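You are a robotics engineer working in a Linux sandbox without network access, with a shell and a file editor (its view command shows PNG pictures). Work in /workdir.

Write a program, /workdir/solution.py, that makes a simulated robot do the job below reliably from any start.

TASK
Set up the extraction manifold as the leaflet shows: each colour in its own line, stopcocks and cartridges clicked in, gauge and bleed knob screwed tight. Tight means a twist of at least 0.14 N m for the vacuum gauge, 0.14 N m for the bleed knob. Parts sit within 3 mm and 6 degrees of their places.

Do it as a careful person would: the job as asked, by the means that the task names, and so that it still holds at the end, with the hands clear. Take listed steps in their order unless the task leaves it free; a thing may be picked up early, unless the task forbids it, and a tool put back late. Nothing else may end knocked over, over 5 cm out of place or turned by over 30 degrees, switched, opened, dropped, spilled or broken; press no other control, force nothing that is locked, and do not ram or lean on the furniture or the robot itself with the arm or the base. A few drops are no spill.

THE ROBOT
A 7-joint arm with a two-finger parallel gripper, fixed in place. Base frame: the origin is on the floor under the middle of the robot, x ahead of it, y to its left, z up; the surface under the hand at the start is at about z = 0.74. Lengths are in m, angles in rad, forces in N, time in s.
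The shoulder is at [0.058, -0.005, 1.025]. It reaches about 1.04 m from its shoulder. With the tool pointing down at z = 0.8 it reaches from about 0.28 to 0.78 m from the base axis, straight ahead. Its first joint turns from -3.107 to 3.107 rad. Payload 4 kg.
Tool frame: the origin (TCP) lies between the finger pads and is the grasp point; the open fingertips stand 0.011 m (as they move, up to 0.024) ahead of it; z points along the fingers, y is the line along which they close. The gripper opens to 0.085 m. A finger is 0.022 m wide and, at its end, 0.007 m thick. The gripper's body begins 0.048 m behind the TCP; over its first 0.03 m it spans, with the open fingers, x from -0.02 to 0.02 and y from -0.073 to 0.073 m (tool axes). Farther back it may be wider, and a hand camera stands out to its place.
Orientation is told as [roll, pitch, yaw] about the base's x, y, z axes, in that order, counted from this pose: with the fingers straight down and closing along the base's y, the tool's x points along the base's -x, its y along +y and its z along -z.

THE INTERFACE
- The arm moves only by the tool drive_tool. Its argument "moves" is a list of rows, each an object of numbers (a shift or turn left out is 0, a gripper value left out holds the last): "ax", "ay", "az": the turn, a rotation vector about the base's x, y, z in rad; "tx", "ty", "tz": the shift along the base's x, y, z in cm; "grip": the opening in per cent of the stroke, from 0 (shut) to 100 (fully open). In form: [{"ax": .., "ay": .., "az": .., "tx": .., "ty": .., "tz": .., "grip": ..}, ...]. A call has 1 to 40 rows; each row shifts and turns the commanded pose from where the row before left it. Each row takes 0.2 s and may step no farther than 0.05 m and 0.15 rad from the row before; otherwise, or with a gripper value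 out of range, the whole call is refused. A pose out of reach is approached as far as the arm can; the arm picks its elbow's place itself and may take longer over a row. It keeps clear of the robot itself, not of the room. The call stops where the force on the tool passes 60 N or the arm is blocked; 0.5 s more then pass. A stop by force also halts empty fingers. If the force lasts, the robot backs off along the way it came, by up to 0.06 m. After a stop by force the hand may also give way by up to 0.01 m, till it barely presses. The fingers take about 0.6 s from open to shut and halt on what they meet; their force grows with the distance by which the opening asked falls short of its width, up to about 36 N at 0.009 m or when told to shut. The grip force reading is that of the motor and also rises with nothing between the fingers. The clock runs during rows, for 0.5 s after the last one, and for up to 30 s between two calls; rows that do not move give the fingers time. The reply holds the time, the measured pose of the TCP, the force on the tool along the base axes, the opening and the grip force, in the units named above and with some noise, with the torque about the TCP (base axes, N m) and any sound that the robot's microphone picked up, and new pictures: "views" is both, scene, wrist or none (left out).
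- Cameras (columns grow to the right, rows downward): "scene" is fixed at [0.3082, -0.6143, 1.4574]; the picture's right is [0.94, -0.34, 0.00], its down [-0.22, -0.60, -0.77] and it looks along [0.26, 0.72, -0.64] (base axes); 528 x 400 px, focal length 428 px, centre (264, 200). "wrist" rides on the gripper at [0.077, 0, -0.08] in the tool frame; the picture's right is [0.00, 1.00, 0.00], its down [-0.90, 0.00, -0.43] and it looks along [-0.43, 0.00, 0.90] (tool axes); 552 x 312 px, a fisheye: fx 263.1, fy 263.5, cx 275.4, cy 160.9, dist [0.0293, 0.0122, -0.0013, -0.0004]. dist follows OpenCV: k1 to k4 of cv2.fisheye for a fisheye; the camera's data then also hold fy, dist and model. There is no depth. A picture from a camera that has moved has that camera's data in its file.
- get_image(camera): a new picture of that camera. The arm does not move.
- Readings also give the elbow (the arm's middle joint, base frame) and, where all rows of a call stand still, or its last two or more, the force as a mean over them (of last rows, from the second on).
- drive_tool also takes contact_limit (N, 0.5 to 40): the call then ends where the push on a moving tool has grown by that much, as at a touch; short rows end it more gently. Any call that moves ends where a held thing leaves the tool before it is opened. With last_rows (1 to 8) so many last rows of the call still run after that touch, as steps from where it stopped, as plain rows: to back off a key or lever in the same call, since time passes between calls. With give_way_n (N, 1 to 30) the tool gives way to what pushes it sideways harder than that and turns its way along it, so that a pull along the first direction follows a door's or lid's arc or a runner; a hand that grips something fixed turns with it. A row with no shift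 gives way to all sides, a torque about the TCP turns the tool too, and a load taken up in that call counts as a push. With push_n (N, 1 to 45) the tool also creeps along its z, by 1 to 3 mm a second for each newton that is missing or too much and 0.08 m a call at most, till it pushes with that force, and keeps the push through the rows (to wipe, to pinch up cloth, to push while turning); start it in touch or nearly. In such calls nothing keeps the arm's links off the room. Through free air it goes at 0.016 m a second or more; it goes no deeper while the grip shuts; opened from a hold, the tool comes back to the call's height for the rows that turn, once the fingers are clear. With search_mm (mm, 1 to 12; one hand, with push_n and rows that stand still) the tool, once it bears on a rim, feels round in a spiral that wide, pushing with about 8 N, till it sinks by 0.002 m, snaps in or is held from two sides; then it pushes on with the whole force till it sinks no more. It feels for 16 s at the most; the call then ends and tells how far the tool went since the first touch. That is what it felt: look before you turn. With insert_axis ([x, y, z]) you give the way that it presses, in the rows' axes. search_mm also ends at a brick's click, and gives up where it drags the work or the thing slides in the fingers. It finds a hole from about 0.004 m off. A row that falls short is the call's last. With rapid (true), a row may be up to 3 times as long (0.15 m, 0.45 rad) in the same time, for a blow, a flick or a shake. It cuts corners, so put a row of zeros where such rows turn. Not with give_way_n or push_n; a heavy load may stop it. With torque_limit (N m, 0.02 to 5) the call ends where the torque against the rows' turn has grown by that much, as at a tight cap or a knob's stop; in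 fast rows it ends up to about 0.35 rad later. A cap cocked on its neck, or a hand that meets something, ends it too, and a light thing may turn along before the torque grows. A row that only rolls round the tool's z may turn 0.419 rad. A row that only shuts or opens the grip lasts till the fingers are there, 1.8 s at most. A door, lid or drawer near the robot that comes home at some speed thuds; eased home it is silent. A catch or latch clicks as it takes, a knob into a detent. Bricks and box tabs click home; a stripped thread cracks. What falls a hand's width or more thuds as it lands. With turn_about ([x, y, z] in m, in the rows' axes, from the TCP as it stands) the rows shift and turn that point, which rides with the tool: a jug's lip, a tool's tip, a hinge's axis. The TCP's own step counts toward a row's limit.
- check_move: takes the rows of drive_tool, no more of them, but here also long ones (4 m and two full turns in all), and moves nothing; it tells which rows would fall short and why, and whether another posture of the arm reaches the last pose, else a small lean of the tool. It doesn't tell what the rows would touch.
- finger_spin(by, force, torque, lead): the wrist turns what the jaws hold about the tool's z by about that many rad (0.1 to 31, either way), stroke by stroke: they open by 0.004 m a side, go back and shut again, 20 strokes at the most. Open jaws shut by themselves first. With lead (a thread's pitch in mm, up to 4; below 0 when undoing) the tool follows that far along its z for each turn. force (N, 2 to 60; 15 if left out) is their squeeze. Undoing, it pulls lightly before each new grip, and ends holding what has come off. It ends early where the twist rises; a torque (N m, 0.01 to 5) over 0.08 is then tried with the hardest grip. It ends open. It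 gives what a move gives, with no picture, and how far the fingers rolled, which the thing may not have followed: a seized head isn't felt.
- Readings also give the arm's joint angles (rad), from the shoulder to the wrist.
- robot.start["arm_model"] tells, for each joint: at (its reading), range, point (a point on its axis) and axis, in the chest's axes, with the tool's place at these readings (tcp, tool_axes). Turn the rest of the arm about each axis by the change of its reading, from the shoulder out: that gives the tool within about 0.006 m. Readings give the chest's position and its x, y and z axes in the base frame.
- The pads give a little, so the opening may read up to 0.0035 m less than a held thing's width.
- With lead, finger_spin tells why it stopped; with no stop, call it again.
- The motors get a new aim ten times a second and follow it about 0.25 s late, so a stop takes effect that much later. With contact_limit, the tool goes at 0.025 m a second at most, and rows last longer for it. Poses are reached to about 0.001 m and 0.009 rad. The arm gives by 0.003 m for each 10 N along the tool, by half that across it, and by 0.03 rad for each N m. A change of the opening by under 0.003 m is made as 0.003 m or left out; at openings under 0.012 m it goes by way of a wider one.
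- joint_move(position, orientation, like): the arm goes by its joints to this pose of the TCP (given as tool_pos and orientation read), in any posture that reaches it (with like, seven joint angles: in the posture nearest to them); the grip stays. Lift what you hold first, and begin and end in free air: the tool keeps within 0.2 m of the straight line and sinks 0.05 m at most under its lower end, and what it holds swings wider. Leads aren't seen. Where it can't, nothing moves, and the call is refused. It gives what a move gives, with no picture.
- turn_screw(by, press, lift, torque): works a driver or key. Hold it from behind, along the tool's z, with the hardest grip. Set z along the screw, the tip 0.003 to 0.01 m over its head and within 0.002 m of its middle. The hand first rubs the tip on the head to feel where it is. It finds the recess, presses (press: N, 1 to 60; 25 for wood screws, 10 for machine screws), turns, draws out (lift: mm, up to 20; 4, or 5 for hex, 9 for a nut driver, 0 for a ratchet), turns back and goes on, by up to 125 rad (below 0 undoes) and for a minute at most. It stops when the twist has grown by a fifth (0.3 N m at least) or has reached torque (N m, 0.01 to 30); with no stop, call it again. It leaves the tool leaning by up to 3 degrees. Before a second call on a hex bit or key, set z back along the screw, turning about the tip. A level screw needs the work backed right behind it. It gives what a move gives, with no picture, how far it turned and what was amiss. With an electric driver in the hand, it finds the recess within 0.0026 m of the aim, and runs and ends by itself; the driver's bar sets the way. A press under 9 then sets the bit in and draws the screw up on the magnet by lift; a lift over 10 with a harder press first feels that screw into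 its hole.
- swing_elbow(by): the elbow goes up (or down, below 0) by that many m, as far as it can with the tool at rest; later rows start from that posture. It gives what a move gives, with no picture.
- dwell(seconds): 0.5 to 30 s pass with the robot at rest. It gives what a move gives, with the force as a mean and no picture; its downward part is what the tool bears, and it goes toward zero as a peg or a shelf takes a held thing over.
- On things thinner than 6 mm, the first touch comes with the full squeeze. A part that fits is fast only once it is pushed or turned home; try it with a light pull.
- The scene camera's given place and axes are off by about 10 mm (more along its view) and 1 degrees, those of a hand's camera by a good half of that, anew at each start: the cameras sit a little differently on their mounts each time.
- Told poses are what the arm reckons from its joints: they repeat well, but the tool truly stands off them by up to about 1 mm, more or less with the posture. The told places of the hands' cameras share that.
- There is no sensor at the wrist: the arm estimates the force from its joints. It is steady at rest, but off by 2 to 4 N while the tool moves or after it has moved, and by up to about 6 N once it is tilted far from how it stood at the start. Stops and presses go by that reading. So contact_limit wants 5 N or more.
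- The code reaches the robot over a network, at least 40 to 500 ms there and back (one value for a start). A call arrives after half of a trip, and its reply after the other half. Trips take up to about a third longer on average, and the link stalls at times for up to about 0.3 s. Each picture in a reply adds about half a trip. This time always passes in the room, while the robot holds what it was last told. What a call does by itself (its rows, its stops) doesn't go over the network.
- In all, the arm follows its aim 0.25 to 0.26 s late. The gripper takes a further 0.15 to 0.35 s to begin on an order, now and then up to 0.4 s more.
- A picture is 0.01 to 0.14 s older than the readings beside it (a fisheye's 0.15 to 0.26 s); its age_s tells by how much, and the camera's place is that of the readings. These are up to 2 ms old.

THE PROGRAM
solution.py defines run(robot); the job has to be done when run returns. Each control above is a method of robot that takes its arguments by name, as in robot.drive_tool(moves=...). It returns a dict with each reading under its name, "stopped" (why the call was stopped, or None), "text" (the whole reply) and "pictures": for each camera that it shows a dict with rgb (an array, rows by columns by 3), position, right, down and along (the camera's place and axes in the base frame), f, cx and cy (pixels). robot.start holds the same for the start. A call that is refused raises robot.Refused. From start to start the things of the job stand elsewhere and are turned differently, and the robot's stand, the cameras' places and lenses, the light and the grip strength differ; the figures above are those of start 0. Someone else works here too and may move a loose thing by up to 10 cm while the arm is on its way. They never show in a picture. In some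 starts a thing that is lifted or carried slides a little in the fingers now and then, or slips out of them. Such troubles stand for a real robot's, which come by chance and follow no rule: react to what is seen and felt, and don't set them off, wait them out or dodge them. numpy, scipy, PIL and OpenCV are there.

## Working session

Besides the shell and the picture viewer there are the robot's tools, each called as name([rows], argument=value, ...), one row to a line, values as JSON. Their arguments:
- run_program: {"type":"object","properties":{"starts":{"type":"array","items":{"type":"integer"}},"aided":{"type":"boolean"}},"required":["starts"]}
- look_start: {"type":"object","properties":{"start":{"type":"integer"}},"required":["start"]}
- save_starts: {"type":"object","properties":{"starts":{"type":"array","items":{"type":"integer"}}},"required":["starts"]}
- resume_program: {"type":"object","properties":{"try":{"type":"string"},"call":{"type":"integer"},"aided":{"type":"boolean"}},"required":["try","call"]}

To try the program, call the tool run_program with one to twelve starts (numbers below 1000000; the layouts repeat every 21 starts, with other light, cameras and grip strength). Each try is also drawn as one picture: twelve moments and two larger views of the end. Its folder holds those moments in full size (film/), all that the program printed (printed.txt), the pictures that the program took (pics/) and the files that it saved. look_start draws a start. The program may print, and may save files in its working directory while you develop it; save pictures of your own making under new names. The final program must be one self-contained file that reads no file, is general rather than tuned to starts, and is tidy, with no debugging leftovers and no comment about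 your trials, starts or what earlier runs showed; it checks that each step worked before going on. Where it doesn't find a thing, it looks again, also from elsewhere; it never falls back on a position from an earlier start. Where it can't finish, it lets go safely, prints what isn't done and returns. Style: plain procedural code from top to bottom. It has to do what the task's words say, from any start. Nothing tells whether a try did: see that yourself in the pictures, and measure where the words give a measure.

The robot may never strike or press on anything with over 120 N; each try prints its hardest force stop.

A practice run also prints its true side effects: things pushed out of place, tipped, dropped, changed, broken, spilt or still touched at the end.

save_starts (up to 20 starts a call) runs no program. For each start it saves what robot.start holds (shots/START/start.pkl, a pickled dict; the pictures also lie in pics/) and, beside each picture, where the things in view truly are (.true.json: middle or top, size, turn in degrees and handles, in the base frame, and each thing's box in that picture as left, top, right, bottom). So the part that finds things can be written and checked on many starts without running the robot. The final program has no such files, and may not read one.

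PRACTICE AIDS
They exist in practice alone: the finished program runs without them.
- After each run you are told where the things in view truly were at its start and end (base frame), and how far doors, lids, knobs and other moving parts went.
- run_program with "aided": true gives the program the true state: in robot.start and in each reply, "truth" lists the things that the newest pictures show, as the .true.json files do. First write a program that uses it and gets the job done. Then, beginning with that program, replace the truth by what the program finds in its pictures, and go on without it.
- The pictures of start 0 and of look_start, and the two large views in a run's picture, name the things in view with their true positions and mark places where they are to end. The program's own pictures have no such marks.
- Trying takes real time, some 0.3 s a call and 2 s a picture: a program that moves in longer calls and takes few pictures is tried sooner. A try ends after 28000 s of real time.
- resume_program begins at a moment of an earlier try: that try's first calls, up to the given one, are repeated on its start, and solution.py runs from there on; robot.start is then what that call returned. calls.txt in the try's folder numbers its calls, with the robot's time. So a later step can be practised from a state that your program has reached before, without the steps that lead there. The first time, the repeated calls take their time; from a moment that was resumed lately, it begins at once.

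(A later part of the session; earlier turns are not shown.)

```bash
cd /workdir && cat src/f_job.py | tail -n +291; cat src/z_debug.py; cat build.py ed.py
```

```text
    def sweep(yaw):
        return posture(above(yaw))[6] - posture(above(yaw + turn))[6]

    for attempt in range(6):
        turn = handle_turn(name)
        _, flat = best_of([(ease(above(yaw)) + ease(above(yaw + turn)) - 0.2 * abs(sweep(yaw)), yaw) for yaw in FLATS],
                          lambda yaw: crowding(above(yaw + turn), part.width + 0.011, shape))
        if flat is None:
            raise Stuck("there is no room to turn it")
        jaws(part.width + 0.011)
        travel(raised(above(flat + turn), 0.025))
        arrived(move(above(flat + turn), step=0.005, contact_limit=8), above(flat + turn), 0.003)
        jaws(0)
        state.update(held=name, hold=inverse(state["tool"]) @ state["things"][name])
        move(*[above(flat + turn + share * sweep(flat)) for share in (0.25, 0.5, 0.75) if abs(turn) > 0.5], above(flat))
        if abs(turn) < 0.06 + 0.02 * attempt and clicks():
            state["held"], state["things"][name] = None, raised(seat_of(name), -0.001)
            return
        let_go()
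    raise Stuck("it doesn't click in")


def screw_tight(name):
    """Screws the held part down till the twist is well over what is asked. Takes it off again if that fails."""
    state["held"], rolled, thread = None, 0, (PARTS[name[0]].height - 0.0805) / 0.00125 * 2 * np.pi
    while rolled < 2 * thread:
        reply = call("finger_spin", by=12, force=20, torque=0.2, lead=1.25)
        trace_reply("spin", reply)  #DBG
        rolled += max(abs(reply["fingers rolled"]), 1)
        if "rose to the torque" in (reply["stopped"] or ""):
            if rolled > 0.6 * thread:
                state["things"][name] = raised(seat_of(name), 0.0805 - PARTS[name[0]].height)
                return
            break
    for _ in range(4):
        reply = call("finger_spin", by=-15, force=20, lead=-1.25)
        trace_reply("undo", reply)  #DBG
        if state["gap"] < PARTS[name[0]].width + 0.003:
            state["held"] = name
            state["on"].pop(name)
            put_down(state["origin"])
            break
    raise Stuck("its thread doesn't take")


def sits(name):
    """Whether a look shows a loose part in its place. What it shows is kept."""
    point = middle_of(name[0], seat_of(name))
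    for yaw in (np.pi, 2.0, -2.0):
        picture = look_at(point, 0.17 if name[0] in HEIGHT else 0.23, yaw, 0.1)
        recheck((PARTS[name[0]].host,), picture, point)
        home = seat_of(name)
        T, met = fit(shape_of(*name), home, [picture], (0.001, 0.001, 0.001, 0.003, 0.003, 0.02), pose(*point), others(name))
        trace_fit("sits", name, T, share_of(met), [picture], home)  #DBG
        if share_of(met) > SEEN and apart(T, home) < 0.003:
            state["things"][name] = raised(T, home[2, 3] - T[2, 3])
            return True
    return False


def install(name):
    """Brings a part to its place and makes it fast; starts over where that goes wrong.

    A click or the twist tells that a part is fast. The others get a look.
    """
    kind, reason = name[0], "there is no hold from which to set it in"
    for _ in range(7):
        try:
            if kind not in HEIGHT:
                locate((PARTS[kind].host,))
            if take(name):
                put_down(spare_place(name, []))
                continue
            set_in(name)
            if kind == "stopcock":
                let_go()
                click_stopcock(name)
            if kind in STUDS:
                screw_tight(name)
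            let_go()
            if kind in ("stopcock", "cartridge", *STUDS) or sits(name):
                return
            raise Stuck("it doesn't sit in its place")
        except Stuck as trouble:
            reason = trouble
            trace("TROUBLE", name, trouble)  #DBG
            unload()
            if kind not in STUDS:
                state["on"].pop(name, None)
    raise Stuck(f"{called(name)}: {reason}")


# ---------------------------------------------------------------- bringing the chamber within reach

def beyond_reach(T):
    """How far the studs or ports of a chamber at T lie beyond where the hand works upright."""
    studs, ports = (np.hypot(*apply(T, points).T[:2]).max() for points in
                    ([(x, y, 0) for x, y in STUDS.values()], [(x, 0, 0) for x in LINES]))
    return max(studs - 0.745, ports - 0.72)


def workable(T, ignored):
    """Whether a chamber at T would leave the hand room at its studs and at the parts that lie near it."""
    name, things = ("chamber",), state["things"]
    chamber, shape = placed(shape_of(*name), T), obstacles(name, *ignored)
    if any(crowding(T @ pose(x, y, 0.115, yaw) @ DOWN, 0.06, shape) > 0.3 for x, y in STUDS.values() for yaw in TURNS[::3]):
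        return False
    for part, there in things.items():
        if part[0] in PARTS and part not in ignored and distances(chamber, there[None, :3, 3], 0.13)[0] < 0.12:
            shape = joined([obstacles(name, part, *ignored), chamber])
            if not any(ease(way.tool, 0.06) > -np.inf and crowding(way.tool, way.width + 0.011, shape) < 0.6
                       for way in grips(part[0], there)):
                return False
    return True


def footprint():
    """Points just over the table under all of the chamber, in its frame."""
    return outside_of(("chamber",))[::3] * [1, 1, 0, 0] + [0, 0, 0.01, 0]


def slide_path(ignored):
    """The shortest way over the table to a place where the chamber is easy to work on; None if there is none."""
    name = ("chamber",)
    start, shape, body, foot = state["things"][name], obstacles(name, *ignored), outside_of(name)[::3], footprint()
    standing = picked(shape, shape[0][:, 2, 3] > TABLE)
    least = min(clearance(body, start, standing) - 0.002, 0.008)

    def place(cell):
        return pose(0.02 * cell[0], 0.02 * cell[1]) @ start @ pose(yaw=0.12 * cell[2])

    queue, seen = [(0, [(0, 0, 0)])], set()
    while queue:
        cost, cells = heapq.heappop(queue)
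        if cells[-1] in seen or max(map(abs, cells[-1])) > 14:
            continue
        seen.add(cells[-1])
        T = place(cells[-1])
        room = clearance(body, T, standing) if beyond_reach(T) < beyond_reach(start) + 0.03 else -1
        if room < least:
            continue
        if beyond_reach(T) < -0.015 and clearance(foot, T, standing) > 0.015 and workable(T, ignored):
            return [place(cell) for cell in cells]
        for step in itertools.product((-1, 0, 1), repeat=3):
            cell = tuple(a + b for a, b in zip(cells[-1], step))
            if cell not in seen:
                heapq.heappush(queue, (cost + np.linalg.norm(step) * (1 + 0.02 / max(room, 0.004)), cells + [cell]))
    return None


def make_way():
    """Puts aside the loose part that is most in the chamber's way."""
    loose = [name for name in state["things"] if name[0] in PARTS and name not in state["on"]]
    path = slide_path(loose)
    if path is None:
        raise Stuck("it is out of reach and hemmed in")
    swept = np.concatenate([apply(T, footprint()[:, :3]) for T in path[1:]])
    name = min(loose, key=lambda name: distances(placed(shape_of(*name), state["things"][name]), swept, 0.1).min())
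    trace("make way", name, len(path), path[-1][:2, 3], yaw_of(path[-1]))  #DBG
    take(name)
    put_down(spare_place(name, [placed(solids([box(-0.125, 0.19, -0.065, 0.08, 0, 0.11, PLAIN)]), T) for T in path]))


def wall_grip(path):
    """The hold on one of the chamber's long walls that can follow the path farthest, and that much of the path."""
    shape, options = obstacles(("chamber",)), []
    for x, side, yaw, lean in itertools.product((0.02, -0.02, -0.05), (-1, 1), (0, np.pi), (0, 0.2, 0.4)):
        hold = pose(x, side * 0.0405, 0.082, yaw, lean) @ DOWN @ pose(z=-fingertip(0.008))
        way = list(itertools.takewhile(lambda T: ease(T @ hold, 0.05) > -np.inf and crowding(T @ hold, 0.028, shape) < 1, path))
        if len(way) > 1:
            options.append((len(way) / 3 + min(ease(T @ hold, 0.05) for T in way) + 5 * x, hold, way))
    if not options:
        raise Stuck("there is no room to take hold of it")
    return max(options, key=lambda option: option[0])[1:]


def slide(hold, path):
    """Slides the empty chamber along the path, with the hand bearing some of its weight."""
    name = ("chamber",)
    trace("slide", len(path), path[0][:2, 3], yaw_of(path[0]), path[-1][:2, 3], yaw_of(path[-1]), hold[:3, 3])  #DBG
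    jaws(0.028)
    travel(raised(path[0] @ hold, 0.045))
    if share_of(recheck(name, photograph(), path[0][:3, 3])) < 0.2:
        raise Stuck("it isn't where it was")
    arrived(move(path[0] @ hold, step=0.005, contact_limit=8), path[0] @ hold, 0.003)
    jaws(0)
    if 0.005 < state["gap"] < 0.012:
        reply = move(*[raised(T @ hold, 0.005) for T in path], path[-1] @ hold, step=0.005, contact_limit=25)
        trace_reply("slid", reply)  #DBG
        moved = state["tool"] @ inverse(hold)
        state["things"][name] = pose(*moved[:2, 3], TABLE, yaw_of(moved))
    let_go()


def bring_chamber():
    """Brings the chamber nearer if it stands too far out."""
    name, reason = ("chamber",), "it doesn't come within reach"
    for _ in range(8):
        try:
            locate(name)
            if beyond_reach(state["things"][name]) < 0:
                return
            path = slide_path([])
            if path is None:
                make_way()
            else:
                slide(*wall_grip(path))
        except Stuck as trouble:
            reason = trouble
            trace("TROUBLE", name, trouble)  #DBG
            unload()
    raise Stuck(f"chamber: {reason}")


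# ---------------------------------------------------------------- the job

def run(robot):
    state.update(robot=robot, things={}, on={}, held=None, mount=np.eye(4),
                 room=[box(0.2, 1.2, -1, 1, 0.6, TABLE - 0.008, PLAIN)])
    note(robot.start)
    steps = [("carrier",)] + [("tube", line) for line in range(4)] + [("lid",), ("bleed knob",), ("gauge",)]
    steps += [(kind, line) for kind in ("stopcock", "cartridge", "cup") for line in range(4)]
    try:
        survey()
        trace_step([("chamber",)])  #DBG
        bring_chamber()
        while steps:
            trace_step(steps)  #DBG
            install(steps[0])
            steps.pop(0)
        steps = [("cup", line) for line in range(4) if not sits(("cup", line))]
        while steps:
            state["on"].pop(steps[0])
            install(steps[0])
            steps.pop(0)
        print("The manifold is set up.")
    except (Stuck, robot.Refused) as trouble:
        print(f"Stopped at: {trouble}. Not done: {', '.join(map(called, steps))}.")
        unload()


# ---- development only
import pickle, time, traceback, base64
np.set_printoptions(precision=2, suppress=True, linewidth=200)
DBG = dict(calls=0, pics=0, clock=0, truth=[], fits=[], snaps={}, t0=time.process_time())
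LOG = open("log.txt", "w")
def fmt(a): return f"{a:.3f}" if isinstance(a, (float, np.floating)) else str(a)
def short(name): return name[0] + (str(name[1]) if len(name) > 1 else "")
def trace(tag, *args): print(f"[{DBG['calls']} {DBG['clock']:.0f}s cpu{time.process_time() - DBG['t0']:.0f}] {tag}", *map(fmt, args), file=LOG, flush=True)
_note = note
def note(reply):
    DBG["clock"] = reply["clock"]; DBG["truth"] = reply.get("truth") or DBG["truth"]; DBG["reply"] = reply
    if "heard" in reply["text"]: trace("   HEARD", [l for l in reply["text"].split("\n") if "heard" in l])
    if reply["stopped"] and "as much as was asked" not in reply["stopped"] and "torque asked" not in reply["stopped"]: trace("   STOP", reply["stopped"][:150], reply["ft_force"])
    return _note(reply)
def call(control, **arguments):
    reply = getattr(state["robot"], control)(**arguments)
    DBG["calls"] += 1
    return note(reply)
def trace_picture(p):
    DBG["pics"] += 1; p["id"] = DBG["pics"]; p["gap"] = state["gap"]; p["truth"] = DBG["reply"].get("truth", [])
def trace_route(routes):
    m = max(r[0] for r in routes)
    if m < 0: trace("   ROUTE margin", m)
TN = {"chamber": "vacuum chamber", "carrier": "carrier", "lid": "lid", "tube": "collection", "cartridge": "cartridge", "stopcock": "stopcock", "cup": "cup"}
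def truth_error(name, T, truth):
    mid = apply(T, {"chamber": [.0315, .01, .054], "stopcock": [0, -.0035, .0175], "carrier": [0, 0, .043], "lid": [0, 0, .0205]}.get(name[0], [0, 0, HEIGHT.get(name[0], 0) / 2]))
    c = [t for t in truth if TN.get(name[0], "?") in t["name"]]
    if not c: return ""
    t = min(c, key=lambda t: np.linalg.norm(mid - t["centre"]))
    if np.linalg.norm(mid - t["centre"]) > .025: return "T:none"
    s = "T:" + ",".join("%.1f" % v for v in (mid - t["centre"]) * 1000)
    if name[0] in ("chamber", "carrier", "lid", "stopcock"):
        s += " %.1fdeg" % np.degrees(wrap((yaw_of(T) if stands(T) else heading_of(T) + np.pi / 2) - np.radians(t["yaw"])))
    return s + (" tilt%d" % t["tilt"] if t["tilt"] else "")
def trace_fit(tag, name, T, share, pictures, ref=None):
    ref = state["things"].get(name) if ref is None else ref
    if T is None: return trace("  " + tag, short(name), "none")
    d = "" if ref is None else "d " + ",".join("%.1f" % v for v in (T[:3, 3] - ref[:3, 3]) * 1000) + " r " + ",".join("%.1f" % v for v in np.degrees(unscrew(T @ inverse(ref))[3:]))
    ps = best_views(pictures, middle_of(name[0], T), 3) or pictures
    if tag == "seek": d += " at %.3f %.3f %.3f %d%s" % (*T[:3, 3], np.degrees(heading_of(T)), "" if stands(T) else " lying")
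    trace("  " + tag, "#%d" % len(DBG["fits"]), short(name), "%.2f" % share, d, truth_error(name, T, ps[0]["truth"]) if ps else "")
    DBG["fits"].append(dict(tag=tag, name=name, T=T, share=share, ref=ref, things=dict(state["things"]), truth=ps[0]["truth"] if ps else [], pics=[(p["id"], p["gap"], p["pose"], p["tool"]) for p in ps]))
def trace_grasp(name, way): trace("  grasp", short(name), "gap %.4f" % state["gap"], "force", DBG["reply"]["grip_force"], "off", (state["tool"][:3, 3] - way.tool[:3, 3]) * 1000)
def trace_seat(name, left, reply): trace("  seat", short(name), "left %.1f" % (left * 1000), "F", reply["ft_force"], "touch" if reply["stopped"] else "free")
def trace_reply(tag, r): trace("  " + tag, r["tool_pos"], r["ft_force"], r["finger_gap"], r.get("fingers rolled", ""), (r["stopped"] or "")[:60])
def trace_step(steps):
    trace("STEP", short(steps[0]))
    DBG["snaps"][DBG["calls"]] = pickle.dumps((list(steps), {k: v for k, v in state.items() if k != "robot"}))
_run = run
_print = print
def print(*a, **k):
    if "file" in k: return _print(*a, **k)
    trace("SAID", *a); _print(str(a[0])[:110])
def run(robot):
    try: _run(robot)
    except Exception: trace("CRASH", traceback.format_exc()); print(traceback.format_exc()[-300:])
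    finally:
        pickle.dump(dict(fits=DBG["fits"], snaps=DBG["snaps"]), open("debug.pkl", "wb")); trace("END pics", DBG["pics"])
import sys,glob
final='final' in sys.argv
out=''
for f in sorted(glob.glob('/workdir/src/*.py')):
    if final and 'debug' in f: continue
    out+=''.join(l for l in open(f) if not(final and '#DBG' in l))
open('/workdir/solution.py','w').write(out); compile(out,'s','exec'); print(len(out.split('\n')),'lines')
def sub(f,a,b):
    f='/workdir/src/'+f+'.py'; s=open(f).read(); assert s.count(a)==1,(f,a,s.count(a)); open(f,'w').write(s.replace(a,b))
def cut(f,a,b,new):
    """replace from the text a up to (not including) the text b"""
    f='/workdir/src/'+f+'.py'; s=open(f).read(); i=s.index(a); j=s.index(b,i+1) if b else len(s); open(f,'w').write(s[:i]+new+s[j:])
```

```bash
cd /workdir && cat lg.py vf.py seq.py plan.py exp.py; ls; ls tries 2>/dev/null | tail -30
```

```text
# lg.py RUN : summary of the logs;  lg.py RUN_startS FROM TO : lines between calls
import sys,glob,re
def clean(l): return re.sub(r' \d+s cpu\d+\] +',' ',l.rstrip()).lstrip('[')[:170]
if len(sys.argv)>2:
    for l in open(f'/workdir/runs/{sys.argv[1]}/log.txt'):
        m=re.match(r'\[(\d+) ',l)
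        if m and int(sys.argv[2])<=int(m[1])<=int(sys.argv[3]) and (len(sys.argv)<5 or re.search(sys.argv[4],l)): print(clean(l))
    sys.exit()
for d in sorted(glob.glob(f'/workdir/runs/{sys.argv[1]}*')):
    print('==',d.split('/')[-1]); out=[]; L=open(d+'/log.txt').read().split('\n'); ref=0
    for l in L:
        m=re.search(r'(confirm|recheck|hold|sits|seek) #\d+ (\D+?)\d? (\d\.\d\d)',l)
        if 'REFUSED' in l: ref+=1
        elif re.search(r'TROUBLE|STOP|CRASH|SAID|ROUTE|thud|crack|slide',l) or l.strip() and not l.startswith('['): out.append(clean(l))
        elif m and float(m[3])<.36 and m[2]!='apparatus': out.append(clean(l))
        elif re.search(r'grip .*True',l): out.append(clean(l))
        elif 'seat ' in l and (abs(float(re.search(r'left (\S+)',l)[1]))>2.5 and 'cartridge' not in l or 'free' in l): out.append(clean(l))
        elif m and m[1]=='hold' and max(abs(float(v)) for v in re.search(r' d (\S+)',l)[1].split(','))>2.5: out.append(clean(l))
    print('\n'.join(out[:14]+(['... %d more'%(len(out)-14)]+out[-1:] if len(out)>14 else []))); print('refused',ref,L[-2])
# vf.py RUN(_startS) fit numbers...   (n:k = k-th picture; options size=, margin=, cols=)
from dev import *
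use('c_search','d_motion')
def load(run):
    d=glob.glob(f'/workdir/runs/{run}*' if '_' not in str(run) else f'/workdir/runs/{run}')[0]
    D=pickle.load(open(d+'/debug.pkl','rb')); D['files']=[f for f in sorted(glob.glob(d+'/pics/*wrist.png'),key=lambda f:int(f.split('/')[-1].split('_')[0]))]; return D
def pics_of(D,n):
    out=[]
    for i,gap,P_,tool in D['fits'][n]['pics']:
        p=pic(D['files'][i],gap); p['pose']=P_; p['tool']=tool; p['fingers']=placed(fingers(gap),tool); p['gap']=gap; out.append(p)
    return out
def blockers_of(f): return [placed(shape_of(*k),T) for k,T in f['things'].items() if k!=f['name']] or []
if __name__=='__main__':
    o=dict(size=320,margin=14,cols=4); o.update({a.split('=')[0]:int(a.split('=')[1]) for a in sys.argv if '=' in a})
    D=load(sys.argv[1]); ims=[]
    for a in sys.argv[2:]:
        if '=' in a: continue
        n,k=(list(map(int,a.split(':')))+[0])[:2]; f=D['fits'][n]; p=pics_of(D,n)[k]
        ims.append(overlay(p,[placed(shape_of(*f['name']),f['T'])],o['size'],o['margin'],blockers_of(f),'%s %s %s %.2f'%(a,f['tag'],f['name'],f['share'])))
    tile(ims,min(o['cols'],len(ims)))
# seq.py RUN_startS first last [step] : the program's pictures in a row, by fit numbers
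from vf import *
D=load(sys.argv[1]); ims=[]
for a in sys.argv[2:]:
    n,k=(list(map(int,a.split(':')))+[0])[:2]; i=D['fits'][n]['pics'][k][0]
    im=cv2.imread(D['files'][i]); cv2.putText(im,a,(3,14),0,.5,(0,255,255),1); ims.append(im)
tile(ims,2)
from dev import *
use('c_search','d_motion','e_things','f_job')
def trace(*a): print(*a)
def snapshot(run,k=0):
    D=pickle.load(open(f'/workdir/runs/{run}/debug.pkl','rb')); c=sorted(D['snaps'])[k] if k<100 else k
    steps,s=pickle.loads(D['snaps'][c]); state.clear(); state.update(s); return steps
def px(p): p=np.asarray(p); return np.c_[(0.65-p[...,1])*450,(1.0-p[...,0])*450].round().astype(np.int32)
def draw(extra=(),text=''):
    im=np.full((380,560,3),235,np.uint8); C=[(0,0,220),(0,200,220),(0,160,0),(200,60,0),(30,150,200),(200,0,200),(40,40,40),(255,255,255),(200,200,200),(150,150,150),(190,200,150)]
    for r in (.4,.72,.745): cv2.circle(im,tuple(px([[0,0]])[0].tolist()),int(r*450),(180,180,255))
    ps=sorted([p for s in others() for p in zip(*s)],key=lambda p:p[0][2,3])
    for p in ps: cv2.fillConvexPoly(im,cv2.convexHull(px(surface(*p[:3],.02))),C[p[3]])
    for s,c in extra:
        for p in zip(*s): cv2.polylines(im,[cv2.convexHull(px(surface(*p[:3],.02)))],True,c)
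    (a,b)=state['area']; cv2.rectangle(im,tuple(px([a])[0].tolist()),tuple(px([b])[0].tolist()),(0,0,0)); cv2.putText(im,text,(3,14),0,.5,(0,0,0)); return im
if __name__=='__main__':
    ims=[]
    def take(name):
        way=grips(name[0],state["things"][name])[choose_grip(name)[0]]; state.update(hold=inverse(way.tool)@state["things"][name],origin=state["things"][name],gap=way.width,held=name)
    def put_down(T): state["things"][state["held"]]=T; state["held"]=None
    for r in sys.argv[1:]:
        snapshot(r); t0=time.time(); p=slide_path([])
        while p is None: print('none',time.time()-t0); make_way(); print(time.time()-t0); p=slide_path([])
        h,w=wall_grip(p); print(r,time.time()-t0,beyond_reach(p[0]),len(p),len(w),h[:3,3],h[:3,2])
        ims.append(draw([(placed(picked(shape_of('chamber'),[0,1,2,3,15]),T),(0,160,0)) for T in p[3::4]]+[(placed(shape_of('chamber'),p[-1]),(0,0,255))],r))
    tile(ims,2)
# exp.py RUN_startS SNAPCALL file.py : dev library + that snapshot + an experiment's run body (or, with no file, the job from that step on)
import sys,glob,pickle,base64,subprocess
subprocess.run(['python3','build.py'])
D=pickle.load(open(f'/workdir/runs/{sys.argv[1]}/debug.pkl','rb'))
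if len(sys.argv)<3: print({c:pickle.loads(s)[0][0] for c,s in D['snaps'].items()}); sys.exit()
import zlib
s=open('solution.py').read()+f"\nimport zlib\nSNAP={base64.b64encode(zlib.compress(D['snaps'][int(sys.argv[2])]))!r}\n"
s+='''
def _run(robot):
    steps,s=pickle.loads(zlib.decompress(base64.b64decode(SNAP))); state.update(s,robot=robot); note(robot.start); DBG["calls"]=%d
    experiment(steps)
'''%int(sys.argv[2])
s+=open(sys.argv[3]).read()
open('solution.py','w').write(s); compile(s,'s','exec')
ba0.py
bench.py
build.py
cam.py
ch12.npy
crop.py
dev.py
e1.py
ed.py
ex.py
exp.py
lg.py
lib0.py
lib1.py
m1.py
m2.py
m3.py
m4.py
m5.py
meas.py
mont.py
mos.py
mount12.npy
par.sh
pics
plan.py
runs
seq.py
shots
solution.py
src
start0
sv.py
t1.py
t10.py
t11.py
t12.py
t13.py
t14.py
t15.py
t16.py
t17.py
t18.py
t19.py
t2.py
t20.py
t21.py
t22.py
t23.py
t24.py
t25.py
t26.py
t3.py
t4.py
t5.py
t6.py
t7.py
t8.py
t9.py
tune.py
v
vf.py
x1.py
zoom.py
```

```bash
cd /workdir && python3 lg.py 027_start9 270 420 | cut -c1-200 | head -70; ls runs/027_start9; cat runs/027_start9/printed.txt | head -60
```

```text
270 spin [0.5625, -0.0197, 0.8575] [1.2, 0.4, 1.0] 0.041 1.239 the twist at the wrist rose to the torque asked for
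272 STEP gauge
278 confirm #95 gauge 0.52 d -0.0,-0.1,0.0 r 0.0,0.0,0.0
278 confirm #96 gauge 0.58 d -0.2,0.0,0.0 r 0.0,0.0,0.0
278 grip ('gauge',) (10, False) 0.479
281 recheck #97 gauge 0.58 d -0.3,0.3,-0.1 r 0.0,0.0,0.0
285 grasp gauge gap 0.0400 force 31.600 off [ 0.32 -0.43 -0.18]
286 STOP stopped in row 4: the held thing left the tool; the commanded pose is now the measured one [2.0, 0.4, 0.2]
286 TROUBLE ('gauge',) it slipped out of the fingers
293 confirm #98 gauge 0.02 d -4.3,5.6,0.0 r 0.0,0.0,-0.0
300 seek #99 gauge 0.21 d 25.9,32.8,0.0 r 0.0,0.0,-0.0 at 0.456 -0.239 0.740 0
305 confirm #100 gauge 0.17 d -5.0,-3.4,0.0 r 0.0,0.0,0.0
318 REFUSED [0.37 0.13 1.03] [ 0.6  -0.18 -0.03  2.16  0.35  0.82 -0.82] [ 0.37 -0.1   1.03] [-0.54 -0.22  0.    2.19 -0.31  0.81  0.71]
330 seek #101 gauge 0.18 d 96.9,-221.6,0.0 r 0.0,0.0,0.0 at 0.553 -0.461 0.740 0
337 confirm #102 gauge 0.13 d -6.4,-3.2,0.0 r 0.0,0.0,0.0
337 seek #103 gauge 0.23 d 2.0,-60.9,0.0 r 0.0,0.0,0.0 at 0.555 -0.522 0.740 0
343 confirm #104 gauge 0.10 d -6.6,0.3,0.0 r 0.0,0.0,0.0
343 seek #105 gauge 0.20 d 308.0,564.0,0.0 r 0.0,0.0,0.0 at 0.863 0.042 0.740 0
347 TROUBLE ('gauge',) there is no room to look
353 TROUBLE ('gauge',) there is no room to look
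357 TROUBLE ('gauge',) there is no room to look
361 TROUBLE ('gauge',) there is no room to look
365 TROUBLE ('gauge',) there is no room to look
369 TROUBLE ('gauge',) there is no room to look
371 SAID Stopped at: gauge: there is no room to look. Not done: gauge, stopcock of the red line, stopcock of the yellow line, stopcock of the green line, stopcock of the 
373 END pics 107
calls.txt
debug.pkl
film
film.png
log.txt
pics
printed.txt
solution.py
Stopped at: gauge: there is no room to look. Not done: gauge, stopcock of the red line, stopcock of the yellow
```

```bash
cd /workdir; cat dev.py
```

```text
import glob,json,sys,time,pickle
def use(*names):
    g=sys._getframe(1).f_globals
    for n in names: exec(compile(open(f'/workdir/src/{n}.py').read(),n,'exec'),g)
use('a_shapes','b_vision')
np.set_printoptions(precision=4,suppress=True,linewidth=170)
NOM=np.eye(4); NOM[:3,3]=CAMERA; NOM[:3,:3]=np.array([[0,1,0],[-0.902,0,-0.432],[-0.432,0,0.902]]).T
def pic(f,gap=OPEN,mount=None):
    raw=json.load(open(f.replace('.png','.json'))); raw['rgb']=cv2.imread(f)[:,:,::-1].copy()
    p=develop(raw,np.eye(4),gap); p['tool']=p['told']@inverse(NOM); p['fingers']=placed(fingers(gap),p['tool']); p['rgb']=raw['rgb']
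    if mount is not None: p['pose']=p['told']@screw(mount)
    return p
M12=np.load('/workdir/mount12.npy')
def P(run,n,gap=OPEN,mount=M12): return pic(glob.glob(f'/workdir/runs/{run:03d}_*/pics/{n:03d}_wrist.png')[0],gap,mount)
def overlay(p,shapes,size=400,margin=12,blockers=[],text=''):
    ms=[measure(p,s,1.5,blockers) for s in shapes]; pts=np.concatenate([m[0] for m in ms]); good=np.concatenate([m[3]&(abs(m[1])<.9) for m in ms])
    uv=project(p,pts) if len(pts) else np.array([[0,0],[552,312.]])
    c=(uv.min(0)+uv.max(0))/2; h=np.ptp(uv,axis=0).max()/2+margin; k=size/(2*h)
    A=np.array([[k,0,size/2-k*c[0]],[0,k,size/2-k*c[1]]]); im=cv2.warpAffine(p['rgb'][:,:,::-1].copy(),A,(size,size),flags=cv2.INTER_CUBIC)
    for u,g in zip(uv@A[:,:2].T+A[:,2],good): cv2.circle(im,tuple(u.round().astype(int).tolist()),1,(255,255,0) if g else (255,0,255),-1)
    cv2.putText(im,text,(3,12),0,0.42,(0,0,0),3); cv2.putText(im,text,(3,12),0,0.42,(0,255,255),1)
    return im
def tile(ims,cols,out='/workdir/v/m.png'):
    ims=list(ims)
    while len(ims)%cols: ims.append(np.zeros_like(ims[0]))
    cv2.imwrite(out,np.vstack([np.hstack(ims[i:i+cols]) for i in range(0,len(ims),cols)]))
def lying(x,y,z,hub,roll,mid): return pose(x,y,z,hub,np.pi/2)@pose(z=-mid,yaw=roll)
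```

```bash
cd /workdir && python3 seq.py 027_start9 97 98 98:1 99 && sed -n 283,290p runs/027_start9/calls.txt | cut -c1-260
```

```text
Traceback (most recent call last):
  File "/workdir/seq.py", line 5, in <module>
    n,k=(list(map(int,a.split(':')))+[0])[:2]; i=D['fits'][n]['pics'][k][0]
                                                 ~~~~~~~~~~~~~~~~~~~~^^^
IndexError: list index out of range
```

View /workdir/v/m.png

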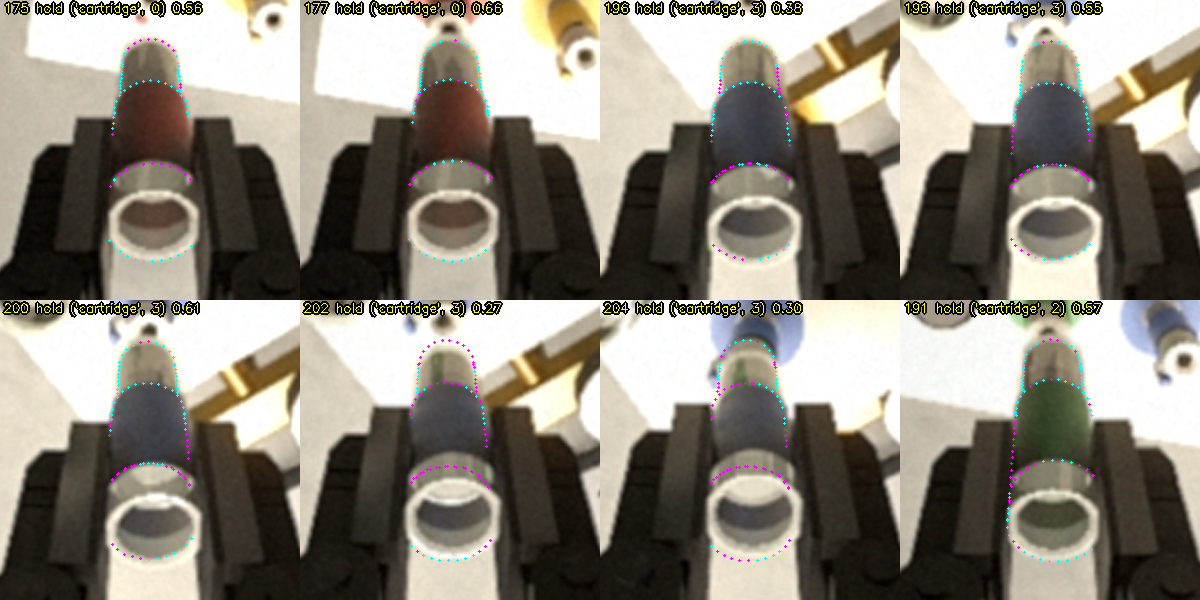

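```bash
cd /workdir && python3 seq.py 027_start9 97 98 99 99:1 && sed -n 283,290p runs/027_start9/calls.txt | cut -c1-260
```

```text
283 845.1 s drive_tool
284 846.9 s drive_tool
285 848.5 s drive_tool
286 850.0 s drive_tool
287 851.2 s drive_tool
288 852.6 s drive_tool
289 856.3 s joint_move
290 857.1 s drive_tool
```

View /workdir/v/m.png

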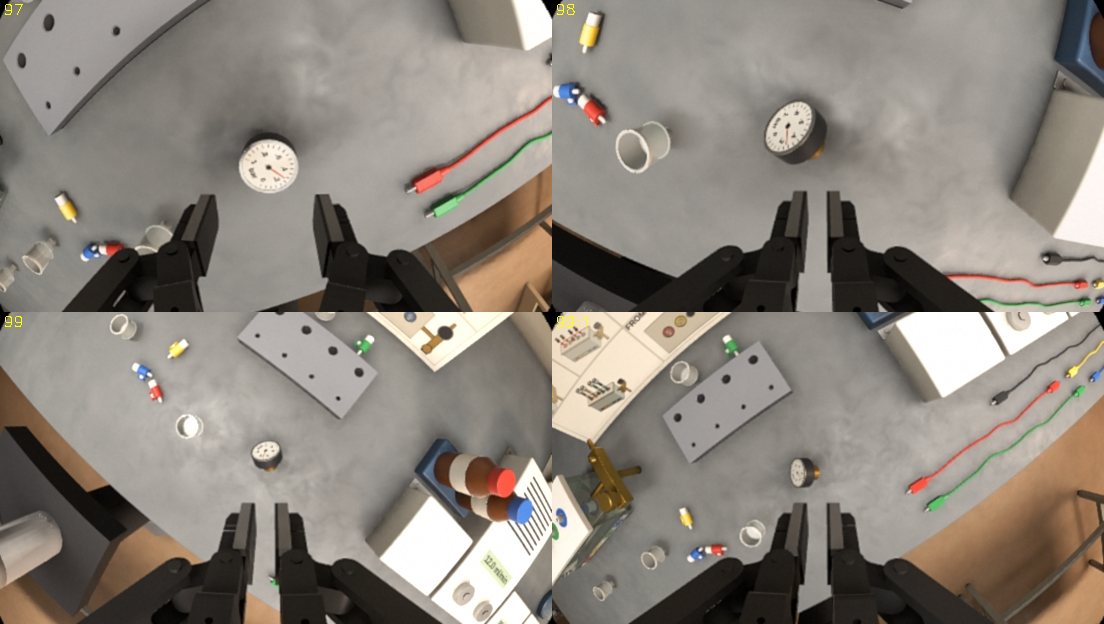

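```bash
cd /workdir && grep -l "left the tool" runs/*/log.txt | while read f; do echo "== $f"; grep -B3 -A1 "left the tool" $f | cut -c1-170 | sed 's/ cpu[0-9]*//' | head -12; done; ls runs | tr '\n' ' '
```

```text
== runs/024_start1/log.txt
[265 812s]    STOP stopped in row 1: the arm was blocked; the commanded pose is now the measured one [0.0, 2.0, -10.1]
[265 812s] TROUBLE ('bleed knob',) the arm stopped short (stopped in row 1: the arm was blocked; the commanded pose is now the measured one)
[266 813s] TROUBLE ('bleed knob',) the arm stopped short (None)
[269 820s]    STOP the held thing left the tool; the commanded pose is now the measured one [-0.5, -0.4, 0.3]
[269 820s] TROUBLE ('bleed knob',) it slipped out of the fingers
== runs/027_start19/log.txt
[213 569s] grip ('lid',) (10, False) 0.309
[216 576s]   recheck #81 lid 0.81 d -0.1,-0.2,-0.1 r 0.0,0.0,0.1 T:1.1,-1.3,0.4 -0.1deg
[220 582s]   grasp lid gap 0.0221 force 35.500 off [ 0.24 -0.3   0.65]
[221 584s]    STOP stopped in row 4: the held thing left the tool; the commanded pose is now the measured one [-0.1, -1.0, 0.3]
[221 584s] TROUBLE ('lid',) it slipped out of the fingers
== runs/027_start6/log.txt
[532 1561s] grip ('stopcock', 3) (3, True) -2.727
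[535 1566s]   recheck #148 stopcock3 0.50 d -0.0,-0.2,-0.5 r -0.0,0.0,-0.0 T:none
[539 1572s]   grasp stopcock3 gap 0.0112 force 25.000 off [ 0.97 -0.3   0.4 ]
[543 1583s]    STOP stopped in row 3: the held thing left the tool; the commanded pose is now the measured one [-0.1, 1.6, 0.8]
[543 1583s] TROUBLE ('stopcock', 3) it slipped out of the fingers
== runs/027_start9/log.txt
[278 838s] grip ('gauge',) (10, False) 0.479
[281 844s]   recheck #97 gauge 0.58 d -0.3,0.3,-0.1 r 0.0,0.0,0.0 
[285 848s]   grasp gauge gap 0.0400 force 31.600 off [ 0.32 -0.43 -0.18]
[286 850s]    STOP stopped in row 4: the held thing left the tool; the commanded pose is now the measured one [2.0, 0.4, 0.2]
[286 850s] TROUBLE ('gauge',) it slipped out of the fingers
002_start1 003_start12 004_start12 005_start12 006_start12 007_start12 008_start12 009_start12 010_start12 011_start12 012_start12 013_start12 014_start12 015_start12 016_start0 016_start1 016_start10 016_start2 016_start3 016_start4 016_start5 016_start6 016_start7 016_start8 016_start9 017_start11 017_start12 017_start13 017_start14 017_start15 017_start16 017_start17 017_start18 017_start19 018_start0 019_start12 020_start12 021_start12 022_start1 022_start12 022_start2 022_start4 023_start1 023_start2 023_start4 024_start1 024_start2 024_start4 025_start0 025_start18 025_start3 025_start6 026_start0 027_start0 027_start10 027_start17 027_start18 027_start19 027_start5 027_start6 027_start9 
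```

```bash
cd /workdir && for d in runs/02[0-7]*; do [ -f $d/log.txt ] && echo "$d $(grep -c grasp $d/log.txt) grasps; slides: $(grep 'hold #' $d/log.txt | awk '{split($9,a,","); if (a[3]<-2.5) printf "%s(%s) ",$6,a[3]}')"; done
```

```text
runs/023_start1 3 grasps; slides: 
runs/023_start2 3 grasps; slides: 
runs/023_start4 3 grasps; slides: 
runs/024_start1 8 grasps; slides: carrier(-7.5) 
runs/024_start2 10 grasps; slides: gauge(-3.7) 
runs/024_start4 12 grasps; slides: 
runs/025_start0 17 grasps; slides: stopcock1(-3.7) stopcock2(-4.5) 
runs/025_start18 6 grasps; slides: lid(-5.1) lid(-4.1) lid(-4.0) lid(-4.0) lid(-4.8) lid(-3.9) 
runs/025_start3 21 grasps; slides: 
runs/025_start6 0 grasps; slides: 
runs/026_start0 0 grasps; slides: 
runs/027_start0 25 grasps; slides: tube1(-3.3) cartridge2(-2.8) cup0(-3.1) cup1(-3.8) cup3(-2.9) 
runs/027_start10 11 grasps; slides: 
runs/027_start17 6 grasps; slides: 
runs/027_start18 23 grasps; slides: cup3(-2.7) 
runs/027_start19 30 grasps; slides: gauge(-2.9) cartridge3(-7.0) 
runs/027_start5 16 grasps; slides: 
runs/027_start6 25 grasps; slides: cup3(-3.6) 
runs/027_start9 8 grasps; slides: 
```

```bash
cd /workdir && python3 lg.py 027_start6 525 600 | cut -c1-170; echo; python3 lg.py 027_start19 213 260 | cut -c1-170; echo; python3 lg.py 027_start5 380 600 | cut -c1-170 | head -60
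```

```text
525 STEP stopcock3
532 confirm #146 stopcock3 0.59 d 0.0,-0.1,0.3 r -2.1,-2.6,0.0 T:none
532 confirm #147 stopcock3 0.71 d -0.4,-0.1,-0.1 r 0.4,-0.1,-0.2 T:none
532 grip ('stopcock', 3) (3, True) -2.727
535 recheck #148 stopcock3 0.50 d -0.0,-0.2,-0.5 r -0.0,0.0,-0.0 T:none
539 grasp stopcock3 gap 0.0112 force 25.000 off [ 0.97 -0.3   0.4 ]
543 STOP stopped in row 3: the held thing left the tool; the commanded pose is now the measured one [-0.1, 1.6, 0.8]
543 TROUBLE ('stopcock', 3) it slipped out of the fingers
550 confirm #149 stopcock3 0.00 d 3.4,2.3,-0.9 r -8.9,7.6,29.6 T:none
556 seek #150 stopcock3 0.81 d -47.3,-39.8,-124.7 r 3.7,20.8,-121.9 at 0.581 -0.051 0.747 16 lying T:none
563 confirm #151 stopcock3 0.67 d 0.4,-0.4,-0.1 r -13.8,-4.6,1.1 T:none
563 confirm #152 stopcock3 0.79 d -0.3,0.1,-0.1 r -1.0,-0.6,-0.5 T:none
563 grip ('stopcock', 3) (3, True) -3.010
568 recheck #153 stopcock3 0.55 d -0.2,0.2,-0.2 r 0.0,0.0,0.0 T:none
572 grasp stopcock3 gap 0.0112 force 25.100 off [-0.55  0.33 -0.6 ]
587 confirm #154 stopcock3 0.76 d 0.5,-1.5,-0.1 r 2.8,-2.1,-0.9 T:none
587 confirm #155 stopcock3 0.76 d 0.2,0.1,-0.1 r -1.2,1.3,0.2 T:none
587 grip ('stopcock', 3) (0, False) -0.677
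592 recheck #156 stopcock3 0.71 d 0.3,-0.2,-0.1 r 0.0,-0.0,0.0 T:none
596 grasp stopcock3 gap 0.0112 force 44.600 off [-0.13 -0.66 -0.41]

213 confirm #79 lid 0.87 d -0.6,-0.4,0.0 r 0.0,0.0,0.0 T:1.0,-1.2,0.5 -0.1deg
213 confirm #80 lid 0.89 d 0.2,0.1,0.0 r 0.0,0.0,0.0 T:1.2,-1.1,0.5 -0.1deg
213 grip ('lid',) (10, False) 0.309
216 recheck #81 lid 0.81 d -0.1,-0.2,-0.1 r 0.0,0.0,0.1 T:1.1,-1.3,0.4 -0.1deg
220 grasp lid gap 0.0221 force 35.500 off [ 0.24 -0.3   0.65]
221 STOP stopped in row 4: the held thing left the tool; the commanded pose is now the measured one [-0.1, -1.0, 0.3]
221 TROUBLE ('lid',) it slipped out of the fingers
228 confirm #82 chamber 0.73 d -0.4,0.3,0.0 r 0.0,0.0,0.2 T:1.7,-0.5,0.0 0.2deg
228 confirm #83 chamber 0.79 d 0.3,-0.2,0.0 r 0.0,0.0,-0.1 T:2.0,-0.7,0.0 0.1deg
232 confirm #84 lid 0.75 d 0.1,-0.2,0.0 r 0.0,0.0,0.1 T:0.1,-0.5,0.5 0.1deg
232 confirm #85 lid 0.80 d 0.2,0.0,0.0 r 0.0,0.0,-0.0 T:0.4,-0.5,0.5 0.1deg
232 grip ('lid',) (12, False) 0.310
235 recheck #86 lid 0.70 d -0.2,-0.4,-0.0 r 0.0,0.0,0.1 T:0.2,-0.8,0.5 0.1deg
239 grasp lid gap 0.0221 force 35.800 off [-0.56  0.33 -0.45]
243 hold #87 lid 0.70 d 0.3,-0.4,0.1 r 0.0,0.0,0.0 T:0.7,-1.2,0.5 0.1deg
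245 hold #88 lid 0.73 d 0.3,0.2,-0.1 r 0.1,0.0,-0.0 T:0.8,-0.8,-0.4 0.1deg
247 seat lid left -0.1 F [0.6, 0.3, -1.5] touch
251 recheck #89 chamber 0.65 d -0.1,0.1,-0.1 r 0.0,0.0,-0.0 T:1.8,-0.6,-0.1 0.0deg
251 sits #90 lid 0.79 d 0.7,0.4,0.3 r -0.1,0.0,0.0 T:1.0,-1.5,0.8 0.1deg
251 STEP bleed knob
258 confirm #91 bleed knob 0.43 d -3.2,-2.3,0.0 r 0.0,0.0,0.0
258 confirm #92 bleed knob 0.51 d 2.6,1.8,0.0 r 0.0,0.0,0.0
258 grip ('bleed knob',) (14, False) 0.244

386 confirm #117 stopcock1 0.64 d 0.1,-0.2,0.2 r 16.6,-2.1,-0.5 T:0.1,-0.1,-0.1 179.7deg tilt90
386 confirm #118 stopcock1 0.72 d -0.1,-0.2,-0.0 r 1.7,-0.1,-0.2 T:0.0,-0.3,-0.2 179.5deg tilt90
386 grip ('stopcock', 1) (4, True) -3.122
391 recheck #119 stopcock1 0.70 d 0.1,-0.1,-0.2 r -0.0,0.0,0.0 T:0.1,-0.4,-0.3 179.5deg tilt90
395 grasp stopcock1 gap 0.0151 force 0.100 off [-0.12 -0.42 -0.32]
410 confirm #120 stopcock1 0.00 d 0.0,0.0,0.0 r 0.0,-0.0,0.0 T:none
417 seek #121 stopcock1 0.13 d 64.3,-92.4,5.8 r 10.1,90.4,-15.7 at 0.547 -0.452 0.752 38 T:none
424 confirm #122 stopcock1 0.14 d -1.8,-2.0,-0.0 r 0.4,-0.1,-17.7 T:none
437 REFUSED [0.37 0.12 1.03] [ 0.57 -0.19 -0.03  2.16  0.33  0.82 -0.79] [ 0.37 -0.11  1.03] [-0.57 -0.21  0.    2.18 -0.33  0.81  0.75]
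449 seek #123 stopcock1 0.74 d -107.8,367.6,-5.4 r -44.1,-80.2,36.3 at 0.439 -0.085 0.747 173 lying T:1.0,0.1,0.5 179.3deg tilt90
456 confirm #124 stopcock1 0.65 d -0.6,0.1,0.1 r 10.3,-1.5,0.7 T:0.3,-0.6,0.4 179.9deg tilt90
456 confirm #125 stopcock1 0.73 d 0.1,-0.2,0.0 r 0.5,-0.1,-0.4 T:0.4,-0.7,0.4 179.6deg tilt90
456 grip ('stopcock', 1) (4, True) -3.120
461 recheck #126 stopcock1 0.67 d 0.2,-0.0,-0.0 r 0.0,-0.0,0.0 T:0.6,-0.8,0.4 179.6deg tilt90
465 grasp stopcock1 gap 0.0151 force 0.100 off [-0.38  0.24  0.18]
480 confirm #127 stopcock1 0.00 d 0.0,0.0,0.0 r -0.0,0.0,-0.0 T:none
487 seek #128 stopcock1 0.14 d 64.4,-92.9,6.1 r 4.9,91.4,-8.8 at 0.547 -0.452 0.752 70 T:none
494 confirm #129 stopcock1 0.08 d -5.6,2.0,-0.0 r -0.0,0.3,4.4 T:none
507 REFUSED [0.36 0.12 1.03] [ 0.57 -0.19 -0.03  2.17  0.33  0.82 -0.78] [ 0.37 -0.11  1.03] [-0.57 -0.21  0.    2.18 -0.33  0.81  0.75]
519 seek #130 stopcock1 0.74 d -107.9,367.1,-5.5 r 21.9,-89.5,-32.5 at 0.439 -0.085 0.747 173 lying T:0.3,-2.6,-1.0 179.6deg tilt90
526 confirm #131 stopcock1 0.64 d -0.1,-0.1,0.2 r -43.8,4.0,0.9 T:0.5,-0.7,0.4 -179.4deg tilt90
526 confirm #132 stopcock1 0.71 d -0.2,-0.2,-0.1 r 0.3,0.2,-0.7 T:0.3,-0.7,0.4 179.9deg tilt90
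526 grip ('stopcock', 1) (4, True) -3.121
531 recheck #133 stopcock1 0.71 d 0.3,-0.1,-0.1 r -0.0,0.0,0.0 T:0.6,-0.8,0.4 179.9deg tilt90
535 grasp stopcock1 gap 0.0151 force 0.100 off [-0.35 -0.03 -0.02]
550 confirm #134 stopcock1 0.00 d 0.0,0.0,0.0 r -0.0,-0.0,-0.0 T:none
557 seek #135 stopcock1 0.12 d 67.0,-90.0,6.0 r -35.1,83.7,32.2 at 0.549 -0.450 0.752 122 T:none
563 confirm #136 stopcock1 0.07 d 6.5,-1.4,0.1 r 0.1,-0.8,-18.5 T:none
576 REFUSED [0.37 0.12 1.03] [ 0.55 -0.19 -0.04  2.16  0.32  0.82 -0.77] [ 0.37 -0.11  1.03] [-0.57 -0.21  0.    2.18 -0.33  0.81  0.75]
588 seek #137 stopcock1 0.71 d -109.3,365.3,-5.3 r 22.6,-87.4,-32.2 at 0.439 -0.084 0.747 174 lying T:0.8,1.1,0.5 -179.7deg tilt90
595 confirm #138 stopcock1 0.67 d -0.4,-0.6,0.2 r 8.1,-1.3,0.5 T:0.3,-0.1,0.4 -179.2deg tilt90
595 confirm #139 stopcock1 0.70 d -0.1,-0.1,-0.0 r -0.5,0.1,-0.6 T:0.3,-0.0,0.4 -179.9deg tilt90
595 grip ('stopcock', 1) (4, True) -3.121
600 recheck #140 stopcock1 0.66 d 0.1,0.3,0.0 r -0.0,-0.0,0.0 T:0.4,0.3,0.4 -179.8deg tilt90
```

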